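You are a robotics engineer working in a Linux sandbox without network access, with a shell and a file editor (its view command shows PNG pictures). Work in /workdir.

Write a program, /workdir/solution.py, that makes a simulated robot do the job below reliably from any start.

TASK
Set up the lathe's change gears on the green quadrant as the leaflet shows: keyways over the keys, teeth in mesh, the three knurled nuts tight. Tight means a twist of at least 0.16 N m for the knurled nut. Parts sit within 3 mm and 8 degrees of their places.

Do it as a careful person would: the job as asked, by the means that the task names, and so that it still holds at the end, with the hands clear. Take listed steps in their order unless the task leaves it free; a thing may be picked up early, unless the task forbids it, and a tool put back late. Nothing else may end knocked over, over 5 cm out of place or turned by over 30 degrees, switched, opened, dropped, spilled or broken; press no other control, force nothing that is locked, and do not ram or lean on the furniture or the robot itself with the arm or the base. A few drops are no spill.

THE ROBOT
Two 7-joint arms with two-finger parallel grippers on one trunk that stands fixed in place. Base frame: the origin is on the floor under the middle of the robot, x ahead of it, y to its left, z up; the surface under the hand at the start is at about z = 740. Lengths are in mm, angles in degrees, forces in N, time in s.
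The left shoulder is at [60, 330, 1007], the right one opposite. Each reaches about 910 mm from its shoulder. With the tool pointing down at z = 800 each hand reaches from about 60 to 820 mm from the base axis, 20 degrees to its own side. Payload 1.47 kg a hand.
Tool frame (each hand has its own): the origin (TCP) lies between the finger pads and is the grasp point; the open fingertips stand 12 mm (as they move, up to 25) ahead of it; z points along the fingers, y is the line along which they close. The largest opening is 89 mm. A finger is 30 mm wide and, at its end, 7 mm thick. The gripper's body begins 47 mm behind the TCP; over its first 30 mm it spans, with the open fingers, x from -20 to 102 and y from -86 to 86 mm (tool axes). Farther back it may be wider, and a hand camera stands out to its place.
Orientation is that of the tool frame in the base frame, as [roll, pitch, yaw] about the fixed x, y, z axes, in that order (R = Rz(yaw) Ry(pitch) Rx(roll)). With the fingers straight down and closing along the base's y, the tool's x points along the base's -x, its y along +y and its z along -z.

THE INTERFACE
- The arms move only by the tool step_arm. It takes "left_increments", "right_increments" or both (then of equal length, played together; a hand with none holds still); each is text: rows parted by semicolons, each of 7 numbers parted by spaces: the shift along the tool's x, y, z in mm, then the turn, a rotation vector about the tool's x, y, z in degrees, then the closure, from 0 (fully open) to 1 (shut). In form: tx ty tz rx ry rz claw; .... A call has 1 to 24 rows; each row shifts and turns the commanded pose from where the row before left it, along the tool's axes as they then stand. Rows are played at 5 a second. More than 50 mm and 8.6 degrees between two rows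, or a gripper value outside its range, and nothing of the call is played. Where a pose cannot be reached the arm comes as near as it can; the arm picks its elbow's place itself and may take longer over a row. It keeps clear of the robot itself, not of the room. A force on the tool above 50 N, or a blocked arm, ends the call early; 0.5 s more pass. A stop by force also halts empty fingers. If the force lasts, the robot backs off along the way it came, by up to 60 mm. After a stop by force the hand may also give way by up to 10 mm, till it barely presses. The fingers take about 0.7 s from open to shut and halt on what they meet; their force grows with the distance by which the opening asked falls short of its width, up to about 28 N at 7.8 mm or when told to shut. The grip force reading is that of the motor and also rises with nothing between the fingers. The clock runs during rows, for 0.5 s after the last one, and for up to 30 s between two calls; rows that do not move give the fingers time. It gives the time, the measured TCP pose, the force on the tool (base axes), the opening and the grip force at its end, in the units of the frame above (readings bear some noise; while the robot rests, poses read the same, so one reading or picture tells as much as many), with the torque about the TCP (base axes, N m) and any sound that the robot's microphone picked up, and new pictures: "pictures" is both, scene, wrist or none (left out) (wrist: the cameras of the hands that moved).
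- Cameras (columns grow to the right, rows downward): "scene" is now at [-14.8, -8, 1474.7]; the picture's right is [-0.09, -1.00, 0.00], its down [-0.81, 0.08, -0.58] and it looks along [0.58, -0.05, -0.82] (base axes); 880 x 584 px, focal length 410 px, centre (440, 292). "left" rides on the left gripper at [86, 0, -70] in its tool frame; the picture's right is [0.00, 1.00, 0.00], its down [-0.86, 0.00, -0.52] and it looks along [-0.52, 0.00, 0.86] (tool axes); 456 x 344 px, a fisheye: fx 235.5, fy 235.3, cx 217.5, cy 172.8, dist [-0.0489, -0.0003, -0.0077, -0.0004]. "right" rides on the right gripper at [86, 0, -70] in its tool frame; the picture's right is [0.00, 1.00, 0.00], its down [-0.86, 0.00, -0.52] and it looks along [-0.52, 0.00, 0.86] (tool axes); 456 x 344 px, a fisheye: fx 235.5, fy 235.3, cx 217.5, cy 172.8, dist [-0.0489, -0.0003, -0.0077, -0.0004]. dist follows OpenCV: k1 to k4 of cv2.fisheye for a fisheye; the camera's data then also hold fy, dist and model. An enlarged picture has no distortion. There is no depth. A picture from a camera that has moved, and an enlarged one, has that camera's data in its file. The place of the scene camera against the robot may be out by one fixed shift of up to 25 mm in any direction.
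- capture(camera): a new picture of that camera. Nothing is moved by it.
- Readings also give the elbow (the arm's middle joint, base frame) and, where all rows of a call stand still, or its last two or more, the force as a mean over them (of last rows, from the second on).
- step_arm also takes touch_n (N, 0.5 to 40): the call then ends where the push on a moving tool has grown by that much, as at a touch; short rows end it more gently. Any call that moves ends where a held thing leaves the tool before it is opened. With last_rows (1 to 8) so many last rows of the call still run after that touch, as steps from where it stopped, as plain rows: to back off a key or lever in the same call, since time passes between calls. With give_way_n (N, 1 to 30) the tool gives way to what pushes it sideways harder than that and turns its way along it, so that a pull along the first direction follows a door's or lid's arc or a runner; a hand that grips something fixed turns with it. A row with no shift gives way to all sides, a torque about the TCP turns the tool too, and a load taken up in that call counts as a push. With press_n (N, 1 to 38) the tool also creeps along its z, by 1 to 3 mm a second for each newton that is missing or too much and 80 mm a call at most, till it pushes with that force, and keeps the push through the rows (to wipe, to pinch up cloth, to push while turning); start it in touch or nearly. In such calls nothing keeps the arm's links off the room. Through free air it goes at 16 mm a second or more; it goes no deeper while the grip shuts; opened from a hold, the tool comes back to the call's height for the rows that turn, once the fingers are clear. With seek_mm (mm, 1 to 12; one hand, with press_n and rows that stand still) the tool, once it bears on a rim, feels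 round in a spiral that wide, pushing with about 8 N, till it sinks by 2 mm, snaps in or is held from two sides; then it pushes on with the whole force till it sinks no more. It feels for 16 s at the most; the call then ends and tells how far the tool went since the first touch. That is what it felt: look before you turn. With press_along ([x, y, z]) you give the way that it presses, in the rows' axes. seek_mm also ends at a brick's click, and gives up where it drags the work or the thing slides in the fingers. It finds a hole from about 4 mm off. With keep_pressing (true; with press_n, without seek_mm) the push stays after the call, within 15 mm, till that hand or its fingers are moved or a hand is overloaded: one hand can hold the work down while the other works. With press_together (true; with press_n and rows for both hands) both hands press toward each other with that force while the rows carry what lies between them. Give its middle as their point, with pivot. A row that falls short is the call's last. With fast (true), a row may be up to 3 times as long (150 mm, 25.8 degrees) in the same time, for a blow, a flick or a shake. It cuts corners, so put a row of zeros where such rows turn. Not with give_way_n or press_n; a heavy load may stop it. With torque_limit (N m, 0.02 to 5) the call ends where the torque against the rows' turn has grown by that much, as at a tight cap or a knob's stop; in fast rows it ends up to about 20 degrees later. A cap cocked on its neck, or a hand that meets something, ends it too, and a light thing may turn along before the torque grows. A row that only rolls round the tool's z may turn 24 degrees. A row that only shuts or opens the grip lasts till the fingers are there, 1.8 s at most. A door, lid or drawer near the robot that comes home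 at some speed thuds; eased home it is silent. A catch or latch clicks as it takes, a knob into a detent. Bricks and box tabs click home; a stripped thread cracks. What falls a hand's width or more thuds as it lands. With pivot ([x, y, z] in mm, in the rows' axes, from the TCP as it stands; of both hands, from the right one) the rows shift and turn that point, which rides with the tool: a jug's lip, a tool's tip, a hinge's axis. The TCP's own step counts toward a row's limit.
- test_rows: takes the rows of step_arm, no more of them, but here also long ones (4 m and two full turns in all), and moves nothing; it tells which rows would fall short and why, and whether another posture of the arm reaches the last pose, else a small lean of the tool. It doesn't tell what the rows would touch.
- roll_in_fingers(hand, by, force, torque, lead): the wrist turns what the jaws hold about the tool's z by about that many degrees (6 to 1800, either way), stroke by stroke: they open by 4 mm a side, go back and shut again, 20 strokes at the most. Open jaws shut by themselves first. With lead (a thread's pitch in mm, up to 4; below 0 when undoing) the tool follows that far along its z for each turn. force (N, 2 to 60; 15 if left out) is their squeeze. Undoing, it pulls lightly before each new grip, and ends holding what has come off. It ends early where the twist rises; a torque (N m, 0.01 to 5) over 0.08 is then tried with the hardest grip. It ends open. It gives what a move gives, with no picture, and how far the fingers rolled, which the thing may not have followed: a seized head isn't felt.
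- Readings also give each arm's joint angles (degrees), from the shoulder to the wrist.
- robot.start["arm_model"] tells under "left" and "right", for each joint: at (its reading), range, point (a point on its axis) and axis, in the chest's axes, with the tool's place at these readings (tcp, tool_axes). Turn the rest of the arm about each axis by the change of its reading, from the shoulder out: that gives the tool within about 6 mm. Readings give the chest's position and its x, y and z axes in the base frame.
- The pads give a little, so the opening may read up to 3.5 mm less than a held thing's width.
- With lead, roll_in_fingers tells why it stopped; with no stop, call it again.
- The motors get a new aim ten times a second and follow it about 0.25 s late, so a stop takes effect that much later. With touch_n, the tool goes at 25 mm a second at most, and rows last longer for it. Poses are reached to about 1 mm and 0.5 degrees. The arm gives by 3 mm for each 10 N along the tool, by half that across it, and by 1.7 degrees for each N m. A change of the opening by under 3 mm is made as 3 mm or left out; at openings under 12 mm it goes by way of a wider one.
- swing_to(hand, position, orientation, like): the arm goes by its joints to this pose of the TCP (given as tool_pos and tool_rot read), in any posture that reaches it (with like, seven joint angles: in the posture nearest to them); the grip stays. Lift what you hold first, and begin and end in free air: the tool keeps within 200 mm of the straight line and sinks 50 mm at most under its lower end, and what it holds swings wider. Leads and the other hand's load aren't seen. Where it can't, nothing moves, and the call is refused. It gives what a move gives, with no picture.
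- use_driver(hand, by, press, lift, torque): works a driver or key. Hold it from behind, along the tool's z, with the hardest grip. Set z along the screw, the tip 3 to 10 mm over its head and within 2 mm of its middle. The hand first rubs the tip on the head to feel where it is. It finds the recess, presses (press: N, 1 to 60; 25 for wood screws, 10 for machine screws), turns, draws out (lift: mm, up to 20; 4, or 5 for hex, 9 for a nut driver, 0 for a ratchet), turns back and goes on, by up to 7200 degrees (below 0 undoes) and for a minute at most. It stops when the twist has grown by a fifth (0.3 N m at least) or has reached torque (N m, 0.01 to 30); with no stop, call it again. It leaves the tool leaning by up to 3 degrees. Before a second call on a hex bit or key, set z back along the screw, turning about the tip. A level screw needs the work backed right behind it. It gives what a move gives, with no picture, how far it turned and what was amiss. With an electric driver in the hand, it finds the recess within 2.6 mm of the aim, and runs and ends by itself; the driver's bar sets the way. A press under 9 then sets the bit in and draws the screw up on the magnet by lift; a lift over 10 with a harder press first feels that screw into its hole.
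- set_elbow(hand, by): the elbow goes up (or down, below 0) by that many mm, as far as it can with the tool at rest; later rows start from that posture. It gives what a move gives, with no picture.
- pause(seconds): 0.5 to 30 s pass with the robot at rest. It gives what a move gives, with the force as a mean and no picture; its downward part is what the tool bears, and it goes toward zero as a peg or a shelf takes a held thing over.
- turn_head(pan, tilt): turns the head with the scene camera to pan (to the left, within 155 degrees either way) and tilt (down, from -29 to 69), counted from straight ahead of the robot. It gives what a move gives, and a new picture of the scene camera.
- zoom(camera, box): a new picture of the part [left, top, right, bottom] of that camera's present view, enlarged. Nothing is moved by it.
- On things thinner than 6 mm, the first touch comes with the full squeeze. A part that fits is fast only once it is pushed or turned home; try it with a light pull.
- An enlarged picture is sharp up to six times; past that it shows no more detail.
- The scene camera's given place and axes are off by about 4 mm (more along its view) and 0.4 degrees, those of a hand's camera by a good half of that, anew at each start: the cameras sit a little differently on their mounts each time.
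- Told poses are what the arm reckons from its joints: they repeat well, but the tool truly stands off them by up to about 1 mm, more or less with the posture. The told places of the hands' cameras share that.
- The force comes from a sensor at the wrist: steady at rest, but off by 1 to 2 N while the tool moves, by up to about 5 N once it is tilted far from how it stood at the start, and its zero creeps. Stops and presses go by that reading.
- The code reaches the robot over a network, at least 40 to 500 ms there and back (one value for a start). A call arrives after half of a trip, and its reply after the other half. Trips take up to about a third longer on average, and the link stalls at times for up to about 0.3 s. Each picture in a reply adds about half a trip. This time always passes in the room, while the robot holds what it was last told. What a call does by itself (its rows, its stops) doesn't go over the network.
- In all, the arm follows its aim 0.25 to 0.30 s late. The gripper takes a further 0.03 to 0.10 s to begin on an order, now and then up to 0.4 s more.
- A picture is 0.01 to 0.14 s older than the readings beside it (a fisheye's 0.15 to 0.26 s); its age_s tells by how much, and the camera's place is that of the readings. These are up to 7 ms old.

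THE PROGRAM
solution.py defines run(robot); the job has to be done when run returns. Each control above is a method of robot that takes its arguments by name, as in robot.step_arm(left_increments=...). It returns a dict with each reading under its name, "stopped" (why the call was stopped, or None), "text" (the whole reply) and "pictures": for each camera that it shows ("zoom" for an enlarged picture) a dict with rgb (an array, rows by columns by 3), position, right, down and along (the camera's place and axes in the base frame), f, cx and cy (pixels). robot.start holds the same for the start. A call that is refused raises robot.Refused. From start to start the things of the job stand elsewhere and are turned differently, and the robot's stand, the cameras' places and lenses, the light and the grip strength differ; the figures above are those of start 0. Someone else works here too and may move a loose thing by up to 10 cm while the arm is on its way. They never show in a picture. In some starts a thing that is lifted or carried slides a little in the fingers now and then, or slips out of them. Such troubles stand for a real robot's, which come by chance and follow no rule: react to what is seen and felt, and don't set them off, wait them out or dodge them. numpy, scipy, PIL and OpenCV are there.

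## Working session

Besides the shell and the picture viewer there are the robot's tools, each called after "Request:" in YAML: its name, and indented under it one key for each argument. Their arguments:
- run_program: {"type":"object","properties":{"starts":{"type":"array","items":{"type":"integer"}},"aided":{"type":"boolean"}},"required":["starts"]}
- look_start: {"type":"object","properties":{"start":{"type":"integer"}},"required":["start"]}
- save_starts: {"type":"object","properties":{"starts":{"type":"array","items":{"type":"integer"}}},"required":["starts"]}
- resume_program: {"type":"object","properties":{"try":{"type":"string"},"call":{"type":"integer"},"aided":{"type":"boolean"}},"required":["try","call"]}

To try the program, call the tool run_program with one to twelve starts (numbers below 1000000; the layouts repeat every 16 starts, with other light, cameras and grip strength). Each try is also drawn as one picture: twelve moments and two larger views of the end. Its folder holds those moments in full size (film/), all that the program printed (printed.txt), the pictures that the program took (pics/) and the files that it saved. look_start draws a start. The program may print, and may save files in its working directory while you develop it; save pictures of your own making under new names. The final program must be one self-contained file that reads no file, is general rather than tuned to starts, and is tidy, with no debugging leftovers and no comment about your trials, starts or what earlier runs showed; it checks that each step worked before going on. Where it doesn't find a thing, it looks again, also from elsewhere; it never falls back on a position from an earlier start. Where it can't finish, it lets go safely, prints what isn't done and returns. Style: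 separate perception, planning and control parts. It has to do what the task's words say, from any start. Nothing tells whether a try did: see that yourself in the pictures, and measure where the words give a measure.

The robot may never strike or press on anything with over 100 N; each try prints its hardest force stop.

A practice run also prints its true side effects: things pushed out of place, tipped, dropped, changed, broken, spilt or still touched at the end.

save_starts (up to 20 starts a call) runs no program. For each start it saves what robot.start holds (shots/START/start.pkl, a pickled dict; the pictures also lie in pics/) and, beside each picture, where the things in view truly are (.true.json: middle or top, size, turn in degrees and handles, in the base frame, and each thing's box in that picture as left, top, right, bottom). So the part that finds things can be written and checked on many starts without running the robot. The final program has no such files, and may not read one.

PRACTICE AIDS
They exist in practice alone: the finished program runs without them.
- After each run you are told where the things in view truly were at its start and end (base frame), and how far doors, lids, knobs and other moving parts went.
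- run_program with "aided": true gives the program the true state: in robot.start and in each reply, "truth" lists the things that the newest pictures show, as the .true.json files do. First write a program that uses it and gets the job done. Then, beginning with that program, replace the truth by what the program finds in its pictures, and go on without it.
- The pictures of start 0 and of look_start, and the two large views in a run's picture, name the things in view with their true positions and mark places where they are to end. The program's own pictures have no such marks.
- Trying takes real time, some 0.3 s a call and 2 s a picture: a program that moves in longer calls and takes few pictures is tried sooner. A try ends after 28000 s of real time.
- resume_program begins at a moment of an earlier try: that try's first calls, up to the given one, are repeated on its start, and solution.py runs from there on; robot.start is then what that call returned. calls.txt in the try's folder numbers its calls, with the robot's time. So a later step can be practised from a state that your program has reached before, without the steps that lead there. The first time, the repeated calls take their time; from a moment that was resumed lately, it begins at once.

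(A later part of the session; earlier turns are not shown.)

```bash
cd /workdir && ls -la . src && wc -l src/*.py && cat src/a_head.py src/b_measures.py src/c_geometry.py
```

```text
.:
total 152
drwxr-xr-x  9 agent agent 4096 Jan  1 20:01 .
drwxr-xr-x 22 root  root  4096 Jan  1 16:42 ..
drwxr-xr-x  2 agent agent 4096 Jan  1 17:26 __pycache__
-rw-r--r--  1 agent agent 2608 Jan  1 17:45 collect1.py
-rw-r--r--  1 agent agent  356 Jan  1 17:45 data.py
-rw-r--r--  1 agent agent 5255 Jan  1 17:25 dev.py
-rw-r--r--  1 agent agent 1516 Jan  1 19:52 lib.py
-rw-r--r--  1 agent agent  946 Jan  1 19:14 mos.py
drwxr-xr-x  2 agent agent 4096 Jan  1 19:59 my
drwxr-xr-x  2 agent agent 4096 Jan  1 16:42 pics
-rw-r--r--  1 agent agent  161 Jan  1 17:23 pk.py
drwxr-xr-x 32 agent agent 4096 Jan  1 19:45 runs
-rw-r--r--  1 agent agent 2980 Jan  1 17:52 shapes0.py
-rw-r--r--  1 agent agent  579 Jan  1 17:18 sheet.py
drwxr-xr-x 18 agent agent 4096 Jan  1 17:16 shots
-rw-r--r--  1 agent agent 1068 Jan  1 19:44 solution.py
drwxr-xr-x  2 agent agent 4096 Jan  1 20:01 src
drwxr-xr-x  3 agent agent 4096 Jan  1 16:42 start0
-rw-r--r--  1 agent agent  250 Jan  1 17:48 t1.py
-rw-r--r--  1 agent agent  659 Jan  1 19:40 t10.py
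-rw-r--r--  1 agent agent  915 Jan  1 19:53 t11.py
-rw-r--r--  1 agent agent  988 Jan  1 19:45 t12.py
-rw-r--r--  1 agent agent  900 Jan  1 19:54 t13.py
-rw-r--r--  1 agent agent 1013 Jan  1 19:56 t14.py
-rw-r--r--  1 agent agent 1996 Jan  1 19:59 t15.py
-rw-r--r--  1 agent agent 3551 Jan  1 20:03 t16.py
-rw-r--r--  1 agent agent  451 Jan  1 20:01 t17.py
-rw-r--r--  1 agent agent 1309 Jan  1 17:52 t2.py
-rw-r--r--  1 agent agent 1792 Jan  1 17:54 t3.py
-rw-r--r--  1 agent agent  609 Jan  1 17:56 t4.py
-rw-r--r--  1 agent agent 2851 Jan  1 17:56 t5.py
-rw-r--r--  1 agent agent 1392 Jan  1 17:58 t6.py
-rw-r--r--  1 agent agent 1086 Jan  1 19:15 t7.py
-rw-r--r--  1 agent agent 1483 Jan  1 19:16 t8.py
-rw-r--r--  1 agent agent 1241 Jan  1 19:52 t9.py
-rw-r--r--  1 agent agent 4942 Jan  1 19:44 tr.py

src:
total 92
drwxr-xr-x 2 agent agent  4096 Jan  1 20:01 .
drwxr-xr-x 9 agent agent  4096 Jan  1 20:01 ..
-rw-r--r-- 1 agent agent   480 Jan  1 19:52 a_head.py
-rw-r--r-- 1 agent agent  1330 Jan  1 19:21 b_measures.py
-rw-r--r-- 1 agent agent  2700 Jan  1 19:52 c_geometry.py
-rw-r--r-- 1 agent agent 14793 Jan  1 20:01 d_fit.py
-rw-r--r-- 1 agent agent  5509 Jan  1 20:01 e_shapes.py
-rw-r--r-- 1 agent agent 12540 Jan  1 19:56 f_bench.py
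-rw-r--r-- 1 agent agent  5800 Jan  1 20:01 g_close.py
-rw-r--r-- 1 agent agent  3726 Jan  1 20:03 h_chain.py
-rw-r--r-- 1 agent agent  5163 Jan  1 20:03 i_room.py
-rw-r--r-- 1 agent agent 10845 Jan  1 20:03 j_grasp.py
   15 src/a_head.py
   26 src/b_measures.py
   96 src/c_geometry.py
  277 src/d_fit.py
  134 src/e_shapes.py
  240 src/f_bench.py
  109 src/g_close.py
   72 src/h_chain.py
   91 src/i_room.py
  209 src/j_grasp.py
 1269 total
"""Sets up the lathe's change gears on the quadrant, as the leaflet shows.

The file has five parts: measures, geometry, perception, planning and control.
Lengths are in mm, angles in degrees, forces in N; places are in the robot's base frame.
"""
import itertools
import math
from dataclasses import dataclass, field
from functools import cached_property, lru_cache

import cv2
import numpy as np
from scipy import ndimage, optimize
from scipy.spatial.transform import Rotation

# ======================================================================================================
# Measures of the kit and of the robot
# ======================================================================================================

TABLE, BOARD_TOP, PEG_SEAT, QUADRANT_TOP, STUD_TOP = 740.0, 754.0, 761.0, 768.0, 800.0

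# The board's own frame: the origin in the middle of its top, x to the front, y toward the FEED end.
BOARD_HALF = (100.0, 255.0)
QUADRANT_MIDDLE, QUADRANT_HALF, FRAME_HALF = (25.0, 0.0), (24.0, 85.0), (34.0, 95.0)
STUD_SPOTS = ((25.0, -43.2), (25.0, 0.0), (25.0, 44.3))
WASHER_SPOT = (25.0, -74.0)
GEAR_PEGS = ((-40, -205), (-45, -115), (-62, -35), (-62, 35), (-45, 125), (-40, 205))
SMALL_PEGS = ((55, -225), (55, -173), (55, -121), (55, 122), (55, 176), (55, 230))
LEAFLET_SLOPE, LEAFLET_HEIGHT = 2.1, 270.0
WOOD_COLOUR, TABLE_COLOUR = (200, 168, 118), (98, 121, 100)

DRAWN_KEYS = (0.0, 0.0, 7.5)  # how far the leaflet turns each key from the front, so that the teeth mesh
THREAD_PITCH, TIGHT_TORQUE, TIGHTENING_TORQUE = 1.25, 0.16, 0.24

FULL_OPENING, FINGER_HALF_WIDTH = 88.8, 15.0


def fingertip(opening):
    """How far the fingertips stand ahead of the tool's origin."""
    return float(np.interp(opening, [0, 18, 31, 44, 62, FULL_OPENING], [24.0, 24.9, 24.7, 23.5, 20.5, 12.2]))


# ======================================================================================================
# Geometry
# ======================================================================================================

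X, Y, Z = np.eye(3)


def unit(v):
    return v / (np.linalg.norm(v, axis=-1, keepdims=True) + 1e-12)


def wrap(angle, period=360.0):
    return (angle + period / 2) % period - period / 2


def turn(axis, angle):
    """The rotation by an angle about a unit axis."""
    a = math.radians(angle)
    k = np.array([[0, -axis[2], axis[1]], [axis[2], 0, -axis[0]], [-axis[1], axis[0], 0]])
    return np.eye(3) + math.sin(a) * k + (1 - math.cos(a)) * k @ k


def turn_vector(rot):
    return Rotation.from_matrix(rot).as_rotvec(degrees=True)


def turn_by(vector):
    return Rotation.from_rotvec(vector, degrees=True).as_matrix()


def turn_onto(a, b):
    """The shortest rotation that takes the unit vector a to b."""
    axis = np.cross(a, b)
    if np.linalg.norm(axis) < 1e-9:
        axis = np.cross(a, X if abs(a[0]) < 0.9 else Y)
    return turn(unit(axis), angle_between(a, b))


def angle_between(a, b):
    return math.degrees(math.acos(np.clip(a @ b, -1, 1)))


def bearing(v):
    return math.degrees(math.atan2(v[1], v[0]))


def level(angle):
    """The level unit vector of that bearing."""
    return turn(Z, angle)[:, 0]


@dataclass
class Pose:
    p: np.ndarray
    R: np.ndarray = field(default_factory=lambda: np.eye(3))

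    def __matmul__(self, other):
        return Pose(self.p + self.R @ other.p, self.R @ other.R)

    def inverse(self):
        return Pose(-self.R.T @ self.p, self.R.T)

    def apply(self, points):
        return np.asarray(points, float) @ self.R.T + self.p

    def local(self, points):
        return (np.asarray(points, float) - self.p) @ self.R

    def shifted(self, by):
        return Pose(self.p + by, self.R)

    def turned(self, rot, about):
        return Pose(about + rot @ (self.p - about), rot @ self.R)

    @property
    def axis(self):
        return self.R[:, 2]

    @property
    def tilt(self):
        return angle_between(self.axis, Z)

    @property
    def heading(self):
        """The bearing of the x axis: of a part's key or keyway, or of a hand's camera."""
        return bearing(turn_onto(self.axis, math.copysign(1, self.axis[2]) * Z) @ self.R[:, 0])


def rim(radius, z=0.0, around=(0, 0)):
    a = np.linspace(0, 2 * math.pi, 20, endpoint=False)
    return np.c_[around[0] + radius * np.cos(a), around[1] + radius * np.sin(a), 0 * a + z]


def rectangle(half, z=0.0, around=(0, 0)):
    return np.array([(around[0] + i * half[0], around[1] + j * half[1], z) for i in (-1, 1) for j in (-1, 1)])
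```

```bash
cd /workdir && cat src/d_fit.py src/e_shapes.py
```

```text
# ======================================================================================================
# Perception: pictures, shapes, and the fit of a shape to the edges in pictures
# ======================================================================================================

class View:
    """A picture without distortion, and the place of its camera (x right, y down, z along the view)."""

    def __init__(self, rgb, camera, f, centre, screens=()):
        self.rgb, self.camera, self.f, self.centre = rgb, camera, f, np.array(centre, float)
        self.screens = list(screens)  # (pose, half sizes) of boxes that hide what is behind them
        self.fields = {}

    @classmethod
    def of(cls, picture, camera=None, screens=()):
        return cls(picture["rgb"], camera or told_camera(picture), picture["f"],
                   (picture["cx"] - 0.5, picture["cy"] - 0.5), screens)

    @cached_property
    def smooth(self):
        return cv2.GaussianBlur(np.sqrt(self.rgb.astype(np.float32) + 8), (0, 0), 1.0)

    def around(self, point, radius):
        """The part of the picture that shows a ball of that radius."""
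        half, size = radius * self.scale(point), np.array(self.rgb.shape[1::-1])
        left, top = np.clip(self.project(point) - half, 0, size - 8).astype(int)
        crop = self.rgb[top:top + int(2 * half) + 8, left:left + int(2 * half) + 8]
        return View(crop, self.camera, self.f, self.centre - [left, top], self.screens)

    def moved(self, by):
        """The same picture, with its camera's place put through that pose."""
        return View(self.rgb, by @ self.camera, self.f, self.centre, [(by @ box, half) for box, half in self.screens])

    def project(self, points):
        q = self.camera.local(points)
        return self.centre + self.f * q[..., :2] / np.maximum(q[..., 2:], 1.0)

    def on_plane(self, pixels, z):
        """Where the rays through these pixels meet the level plane at height z."""
        q = (np.asarray(pixels, float) - self.centre) / self.f
        rays = np.concatenate([q, np.ones_like(q[..., :1])], -1) @ self.camera.R.T
        return self.camera.p + rays * ((z - self.camera.p[2]) / rays[..., 2:])

    def scale(self, point):
        """Pixels to the millimetre at that point."""
        return self.f / self.camera.local(point)[2]

    def inside(self, pixels, margin=2):
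        height, width = self.rgb.shape[:2]
        return np.all((pixels > margin) & (pixels < [width - 1 - margin, height - 1 - margin]), -1)

    def sample(self, pixels, image=None):
        pixels = np.asarray(pixels, np.float32)
        return cv2.remap(self.rgb if image is None else image, pixels[..., 0], pixels[..., 1],
                         cv2.INTER_LINEAR, borderMode=cv2.BORDER_REPLICATE)

    def edge_field(self, shrink):
        """The shrunken picture's edges as complex numbers: twice their direction, and a size of 0 to 1."""
        if shrink not in self.fields:
            small = cv2.resize(self.smooth, None, fx=1 / shrink, fy=1 / shrink, interpolation=cv2.INTER_AREA)
            small = cv2.GaussianBlur(small, (0, 0), 0.6)
            g = (cv2.Sobel(small, -1, 1, 0) + 1j * cv2.Sobel(small, -1, 0, 1)) / 8
            power = (abs(g) ** 2).sum(2)
            around = cv2.GaussianBlur(power, (0, 0), 2.0)
            self.fields[shrink] = ((g * g).sum(2) / (power + 0.5 * around + EDGE_FLOOR ** 2)).astype(np.complex64)
        return self.fields[shrink]


EDGE_FLOOR = 0.2  # the colour slope (roots of grey values a pixel) that counts as half an edge


def told_camera(picture):
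    axes = np.array([picture["right"], picture["down"], picture["along"]], float).T
    return Pose(np.array(picture["position"], float), Rotation.from_matrix(axes).as_matrix())


def stitch(whole, tiles, enlargement=4.5):
    """One sharp view, made of a picture and of enlarged parts of it."""
    base = cv2.resize(whole.rgb, None, fx=enlargement, fy=enlargement, interpolation=cv2.INTER_CUBIC)
    view = View(base.copy(), whole.camera, whole.f * enlargement, (whole.centre + 0.5) * enlargement - 0.5)
    for tile in tiles:
        scale = view.f / tile.f
        warp = np.c_[scale * np.eye(2), view.centre - scale * tile.centre]
        beneath = cv2.warpAffine(base, warp, tile.rgb.shape[1::-1], flags=cv2.WARP_INVERSE_MAP)
        matched = np.clip(tile.rgb * (beneath.mean((0, 1)) / tile.rgb.mean((0, 1))), 0, 255).astype(np.uint8)
        cv2.warpAffine(matched, warp, base.shape[1::-1], view.rgb, cv2.INTER_LINEAR, cv2.BORDER_TRANSPARENT)
    return view


def slab(start, ray, low, high):
    """The stretch of each ray that lies between two planes."""
    ray = np.where(abs(ray) < 1e-9, 1e-9, ray)
    a, b = (low - start) / ray, (high - start) / ray
    return np.minimum(a, b), np.maximum(a, b)


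def tube(start, ray, radius):
    """The stretch of each ray that lies within a radius of the z axis."""
    a = (ray[:, :2] ** 2).sum(1) + 1e-12
    b = (start[:, :2] * ray[:, :2]).sum(1) / a
    square = b * b - ((start[:, :2] ** 2).sum(1) - radius ** 2) / a
    half = np.sign(square) * np.sqrt(abs(square))
    return -b - half, -b + half


def behind_box(points, eye, centre, half):
    near, far = slab(points - centre, eye - points, -half, half)
    return np.maximum(near.max(1), 0) < np.minimum(far.min(1), 1)


class Shape:
    """A part turned about its z axis, foot at z = 0, key or keyway toward +x.

    solids: (outer radius, bore radius, bottom, top); rings: (radius, height) of its circular edges;
    lines: the ends of its straight edges; blocks: (centre, half sizes) of what stands out from it;
    smooth: those of the solids whose outlines show.
    """
    SPACING, SKIN = 0.9, 0.2

    def __init__(self, solids, rings, lines=(), blocks=(), smooth=None):
        self.solids, self.smooth = solids, solids if smooth is None else smooth
        self.rings, self.lines = rings, np.array(lines, float).reshape(-1, 2, 3)
        self.blocks = [(np.array(c, float), np.array(h, float)) for c, h in blocks]
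        self.height = max([s[3] for s in solids], default=0.0)
        self.radius = max([s[0] for s in solids] + [math.hypot(*end[:2]) for line in lines for end in line])
        self.middle = Z * self.height / 2
        points, tangents, round_ = [], [], []
        for radius, z in rings:
            a = np.linspace(0, 2 * math.pi, int(2 * math.pi * radius / self.SPACING), endpoint=False)
            points += list(np.c_[radius * np.cos(a), radius * np.sin(a), 0 * a + z])
            tangents += list(np.c_[-np.sin(a), np.cos(a), 0 * a])
            round_ += [True] * len(a)
        for a, b in self.lines:
            n = max(3, int(np.linalg.norm(b - a) / self.SPACING))
            points += list(a + np.outer((np.arange(n) + 0.5) / n, b - a))
            tangents += [unit(b - a)] * n
            round_ += [False] * n
        self.points, self.tangents, self.round = np.array(points), np.array(tangents), np.array(round_)

    @classmethod
    def stacked(cls, layers):
        """One shape made of several on the same axis; layers: each shape and the height of its foot."""
        return cls([(r, bore, low + z, high + z) for shape, z in layers for r, bore, low, high in shape.solids],
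                   [(r, height + z) for shape, z in layers for r, height in shape.rings],
                   [line + z * Z for shape, z in layers for line in shape.lines],
                   [(centre + z * Z, half) for shape, z in layers for centre, half in shape.blocks],
                   [(r, bore, low + z, high + z) for shape, z in layers for r, bore, low, high in shape.smooth])

    def depth(self, rot):
        """How far the part, so turned, reaches below its middle."""
        sine = math.hypot(*rot[:2, 2])
        return max(s[0] * sine - (z - self.height / 2) * rot[2, 2] for s in self.solids for z in s[2:])

    def centred(self, middle, rot):
        return Pose(middle - rot @ self.middle, rot)

    def limbs(self, eye):
        """Points on the outlines of the part's cylinders, as seen from the eye."""
        points, distance, toward = [np.zeros((0, 3))], math.hypot(*eye[:2]), math.atan2(eye[1], eye[0])
        for radius, _, bottom, top in self.smooth:
            if distance > 1.5 * radius:
                z = np.arange(bottom + 0.4, top, self.SPACING / max(0.3, distance / np.linalg.norm(eye)))
                for a in toward + math.acos(radius / distance) * np.array([1, -1]):
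                    points.append(np.c_[0 * z + radius * math.cos(a), 0 * z + radius * math.sin(a), z])
        return np.concatenate(points)

    def hides(self, points, eye):
        """Which of these points the part hides from the eye (both in the part's own frame)."""
        rays, hidden = eye - points, np.zeros(len(points), bool)
        for radius, bore, bottom, top in self.solids:
            z0, z1 = slab(points[:, 2], rays[:, 2], bottom + self.SKIN, top - self.SKIN)
            r0, r1 = tube(points, rays, radius - self.SKIN)
            h0, h1 = tube(points, rays, bore + self.SKIN)
            near, far = np.maximum(np.maximum(z0, r0), 0), np.minimum(z1, r1)
            hidden |= (near < far) & ~((h0 <= near) & (far <= h1))
        for centre, half in self.blocks:
            hidden |= behind_box(points, eye, centre, half - self.SKIN)
        return hidden

    def edges(self, pose, view, which="all", others=()):
        """The edges that the view shows: their points, pixels, and normals in the picture."""
        eye = pose.local(view.camera.p)
        keep = {"all": slice(None), "round": self.round, "lines": ~self.round}[which]
        limbs = self.limbs(eye) if which != "lines" else np.zeros((0, 3))
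        points = np.concatenate([self.points[keep], limbs])
        tangents = np.concatenate([self.tangents[keep], np.tile(Z, (len(limbs), 1))])
        seen = ~self.hides(points, eye) & (abs((tangents * unit(eye - points)).sum(1)) < 0.97)
        points, tangents = pose.apply(points[seen]), tangents[seen] @ pose.R.T
        pixels = view.project(points)
        seen = view.inside(pixels)
        for box, half in view.screens:
            seen &= ~behind_box(box.local(points), box.local(view.camera.p), 0, half)
        for shape, at in others:
            seen &= ~shape.hides(at.local(points), at.local(view.camera.p))
        along = unit(view.project(points + 0.1 * tangents) - pixels)
        return points[seen], pixels[seen], np.c_[-along[:, 1], along[:, 0]][seen]


def feel_edges(view, pixels, normals, spread):
    """For each edge point: how far along its normal the picture's edge lies, how sure that is, how well it fits."""
    reach = int(min(3 * spread, 24)) + 2
    steps = np.arange(-reach - 1, reach + 2, dtype=np.float32)
    line = pixels[:, None] + steps[:, None] * normals[:, None]
    side = 1.5 * np.c_[normals[:, 1], -normals[:, 0]][:, None]
    left, middle, right = (view.sample(line + k * side, view.smooth) for k in (-1, 0, 1))
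    colours = (left + middle + right) / 3
    across = (((colours[:, 2:] - colours[:, :-2]) / 2) ** 2).sum(2)
    along = (((right - left)[:, 1:-1] / 3) ** 2).sum(2)
    slope = np.sqrt(across)
    a, b, c = slope[:, :-2], slope[:, 1:-1], slope[:, 2:]
    peak = (b > a) & (b >= c)
    offsets = steps[2:-2] + np.where(peak, 0.5 * (a - c) / np.minimum(a - 2 * b + c, -1e-6), 0)
    strength = peak * (across / (across + 6 * along + EDGE_FLOOR ** 2))[:, 1:-1]
    weights = strength * np.exp(-0.5 * (offsets / spread) ** 2)
    total = weights.sum(1)
    return (weights * offsets).sum(1) / (total + 1e-9), total / (total + 0.25), weights.max(1)


@dataclass
class Fit:
    pose: Pose
    quality: float   # the share of the shape's edges that the pictures show
    evidence: float  # edges shown less edges missed: for choosing between poses


def assess(shape, pose, views, which="all", others=(), tolerance=0.25):
    marks = [np.zeros(0)]
    for view in views:
        _, pixels, normals = shape.edges(pose, view, which, others)
        if len(pixels):
            marks.append(feel_edges(view, pixels, normals, max(tolerance * view.scale(pose.p), 0.8))[2])
    marks = np.concatenate(marks)
    return Fit(pose, marks.mean() if len(marks) else 0.0, (marks - 0.3).sum() / len(views))


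def refine(shape, pose, views, play=(9, 9, 9, 30, 30, 30), which="all", others=(), start=0.8, prior=None):
    """Draws the shape onto the pictures' edges. play: how far off the prior pose may be, in mm and degrees."""
    prior, stiffness = prior or pose, 1 / np.array(play, float) ** 2
    for spread in np.geomspace(start, 0.16, 9):
        middle = pose.apply(shape.middle)
        off = np.r_[middle - prior.apply(shape.middle), turn_vector(pose.R @ prior.R.T)]
        lhs, rhs = np.diag(stiffness), -stiffness * off
        for view in views:
            points, pixels, normals = shape.edges(pose, view, which, others)
            if len(points) < 4:
                continue
            scale = view.scale(middle)
            offsets, sure, _ = feel_edges(view, pixels, normals, max(spread * scale, 0.8))
            q = view.camera.local(points)
            slopes = np.c_[normals, -(normals * q[:, :2]).sum(1) / q[:, 2]] * (view.f / q[:, 2:]) @ view.camera.R.T
            rows = np.c_[slopes, np.radians(np.cross(points - middle, slopes))]
            weights = sure / (0.5 * scale) ** 2
            lhs, rhs = lhs + rows.T @ (rows * weights[:, None]), rhs + rows.T @ (weights * offsets)
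        step = np.linalg.solve(lhs, rhs)
        pose = pose.turned(turn_by(step[3:]), middle).shifted(step[:3])
    return assess(shape, pose, views, which, others)


def search(shape, poses, view, reach, which="round", keep=5, grain=0.5):
    """Slides each pose over the picture by up to reach mm; gives the best few, moved at their own height."""
    shrink = round(max(1.0, view.scale(poses[0].p) * grain), 1)
    field_ = view.edge_field(shrink)
    span = int(reach * view.scale(poses[0].p) / shrink) + 1
    windows = np.lib.stride_tricks.sliding_window_view(np.pad(field_, span + 1), (2 * span + 1, 2 * span + 1))
    found = []
    for pose in poses:
        _, pixels, normals = shape.edges(pose, view, which)
        if len(pixels) < 10:
            continue
        u, v = np.rint((pixels + 0.5) / shrink - 0.5).astype(int).T + 1
        wanted = ((normals[:, 0] - 1j * normals[:, 1]) ** 2).astype(np.complex64)
        scores = np.tensordot(wanted, windows[v, u], 1).real / len(u) ** 0.75
        row, column = np.unravel_index(scores.argmax(), scores.shape)
        middle = pose.apply(shape.middle)
        moved = view.on_plane(view.project(middle) + shrink * np.array([column - span, row - span]), middle[2])
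        found.append((scores.max(), pose.shifted(moved - middle)))
    return [pose for _, pose in sorted(found, key=lambda f: -f[0])[:keep]]


# ======================================================================================================
# Perception: the kit's parts
# ======================================================================================================

def mirrored(lines):
    return [[(x, side * y, z) for x, y, z in line] for line in lines for side in (1, -1)]


KEYWAY = mirrored([[(x, y, z), (10.5, 2.3, z)] for x, y in ((8.6, 2.3), (10.5, 0)) for z in (0, 10)])
KEY_TOP = mirrored([[(10.2, 2, 19.9), (10.2, 0.35, 23)], [(7.75, 2, 19.9), (10.2, 2, 19.9)],
                    [(8, 0.35, 23), (10.2, 0.35, 23)]])


def keyed_ring(solids, rings=(), teeth=()):
    bore = [(9.0, 10), (8.15, 9.15), (9.0, 0), (8.15, 0.85)]
    return Shape(solids, bore + list(rings), KEYWAY + list(teeth), smooth=[] if teeth else None)


def gear_shape(n):
    """A gear of module 2; one tooth stands a quarter turn on from the keyway."""
    tooth = np.array(mirrored([[(n - 2.3, 1.25, 0), (n + 2, 0.05, 0.5)], [(n - 2.3, 1.25, 10), (n + 2, 0.05, 9.5)]]))
    teeth = [line for k in range(n) for line in tooth @ turn(Z, 90 + 360 * k / n).T]
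    return keyed_ring([(n + 0.5, 8.15, 1.2, 8.8), (n - 2.8, 9.0, 0, 10)], teeth=teeth)


def board_shape():
    (x, y), thickness = BOARD_HALF, BOARD_TOP - TABLE
    corners = [(x, y), (-x, y), (-x, -y), (x, -y), (x, y)]
    lines = [[(*a, z), (*b, z)] for a, b in zip(corners, corners[1:]) for z in (0, -thickness)]
    return Shape([], [], lines, [((0, 0, -thickness / 2), (x, y, thickness / 2))])


BOARD_SHAPE = board_shape()
STUD_SHAPE = Shape([(5, 0, 0, 22.5), (4, 0, 23.2, 31.1), (2.9, 0, 31.9, 32)], [(2.9, 32), (5, 22.5), (4, 23.3)])
BUSH_SHAPE = Shape(
    [(11, 5.15, 0, 3), (8, 5.15, 3, 22.6), (7.25, 5.15, 22.6, 24)],
    [(11, 0), (11, 3), (8, 3), (8, 22.6), (7.25, 24), (5.15, 24), (6.15, 0)],
    KEY_TOP + mirrored([[(x, 2, 3), (x, 2, 19.9)] for x in (7.75, 10.2)]),
    [((8.9, 0, 11.4), (1.3, 2, 8.5))])
NUT_SHAPE = Shape([(9.6, 4.5, 0, 5), (12.45, 4.5, 5, 15)],
                  [(12.45, 15), (4.5, 15), (12.45, 5), (9.6, 5), (9.6, 0), (4.9, 0)])
COLLAR_SHAPE = keyed_ring([(12.5, 9.0, 0, 10), (12, 8.15, 0.85, 9.15)], [(12.5, 10), (12.5, 0)])


@dataclass(eq=False)
class Kind:
    name: str
    shape: Shape
    colour: tuple  # the ranges of red over green, of blue over green, and of green
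    width: float   # across the surface that the pads take
    band: tuple    # the heights between which that surface runs
    rests: tuple   # the tilts at which it can lie on a table
    teeth: int = 0

    @property
    def is_ring(self):
        """Gears and collars: they have a keyway, and are the same either way up."""
        return self.band == RING_BAND

    @cached_property
    def key(self):
        """The part's shape with only the edges that tell where its key or keyway is."""
        return Shape(self.shape.solids, [], KEYWAY if self.is_ring else KEY_TOP, self.shape.blocks, [])

    def coloured(self, rgb):
        red, green, blue = np.moveaxis(rgb + 1.0, -1, 0)
        tests = [(low < v) & (v < high) for v, (low, high) in zip((red / green, blue / green, green), self.colour)]
        return np.all(tests, 0)


def gear(name, teeth, colour):
    return Kind(name, gear_shape(teeth), colour, 2 * teeth + 4, RING_BAND, (0,), teeth)


RING_BAND = (0.5, 9.5)
STEEL = ((0.9, 1.14), (0.82, 1.15), (70, 999))
BUSH = Kind("keyed bush", BUSH_SHAPE, ((0.95, 1.6), (0, 0.47), (35, 999)), 16.0, (3, 22.6), (0, 99, 180))
NUT = Kind("knurled nut", NUT_SHAPE, STEEL, 24.8, (5, 15), (0, 58, 90, 180))
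COLLAR = Kind("collar", COLLAR_SHAPE, ((2.2, 999), (0, 9), (0, 999)), 25.0, RING_BAND, (0, 90))
STEEL_GEAR = gear("16-tooth steel gear", 16, STEEL)
IRON_GEAR = gear("27-tooth iron gear", 27, ((0.85, 1.3), (0.72, 1.3), (0, 95)))
WHITE_GEAR = gear("20-tooth white gear", 20, ((0.9, 1.14), (0.82, 1.15), (130, 999)))
BLUE_GEAR = gear("24-tooth blue gear", 24, ((0, 0.9), (1.3, 9), (0, 999)))


@dataclass(frozen=True)
class Step:
    kind: Kind
    stud: int    # counted from the SPINDLE end
    foot: float  # the height of the part's foot there

    def __str__(self):
        return f"{self.kind.name} on stud {self.stud + 1}"


STEPS = [Step(BUSH, 0, 768), Step(BUSH, 1, 768), Step(BUSH, 2, 768),
         Step(STEEL_GEAR, 0, 771), Step(COLLAR, 2, 771),
         Step(IRON_GEAR, 1, 771),
         Step(COLLAR, 0, 781), Step(WHITE_GEAR, 1, 781),
         Step(BLUE_GEAR, 2, 781),
         Step(NUT, 0, 792), Step(NUT, 1, 792), Step(NUT, 2, 792)]


@lru_cache(None)
def stack_shape(steps):
    """A stud with the parts of those steps on it."""
    return Shape.stacked([(STUD_SHAPE, 0)] + [(step.kind.shape, step.foot - QUADRANT_TOP) for step in steps])


@dataclass(eq=False)
class Part:
    kind: Kind
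    pose: Pose
    score: float = 1.0  # how sure it is that the part is there
    doubt: float = 0.0  # how far it may be from its pose

    @property
    def middle(self):
        return self.pose.apply(self.kind.shape.middle)

    @property
    def upright(self):
        return self.pose.tilt < 6

    def moved(self, by):
        return Part(self.kind, by @ self.pose, self.score, self.doubt)

    def outline(self):
        """For each of the part's solids, points on the rims of its two ends."""
        shape = self.kind.shape
        return [self.pose.apply(np.r_[rim(radius + self.doubt, bottom), rim(radius + self.doubt, top)])
                for radius, _, bottom, top in ([(shape.radius, 0, 0, shape.height)] if self.kind.teeth else shape.solids)]
```

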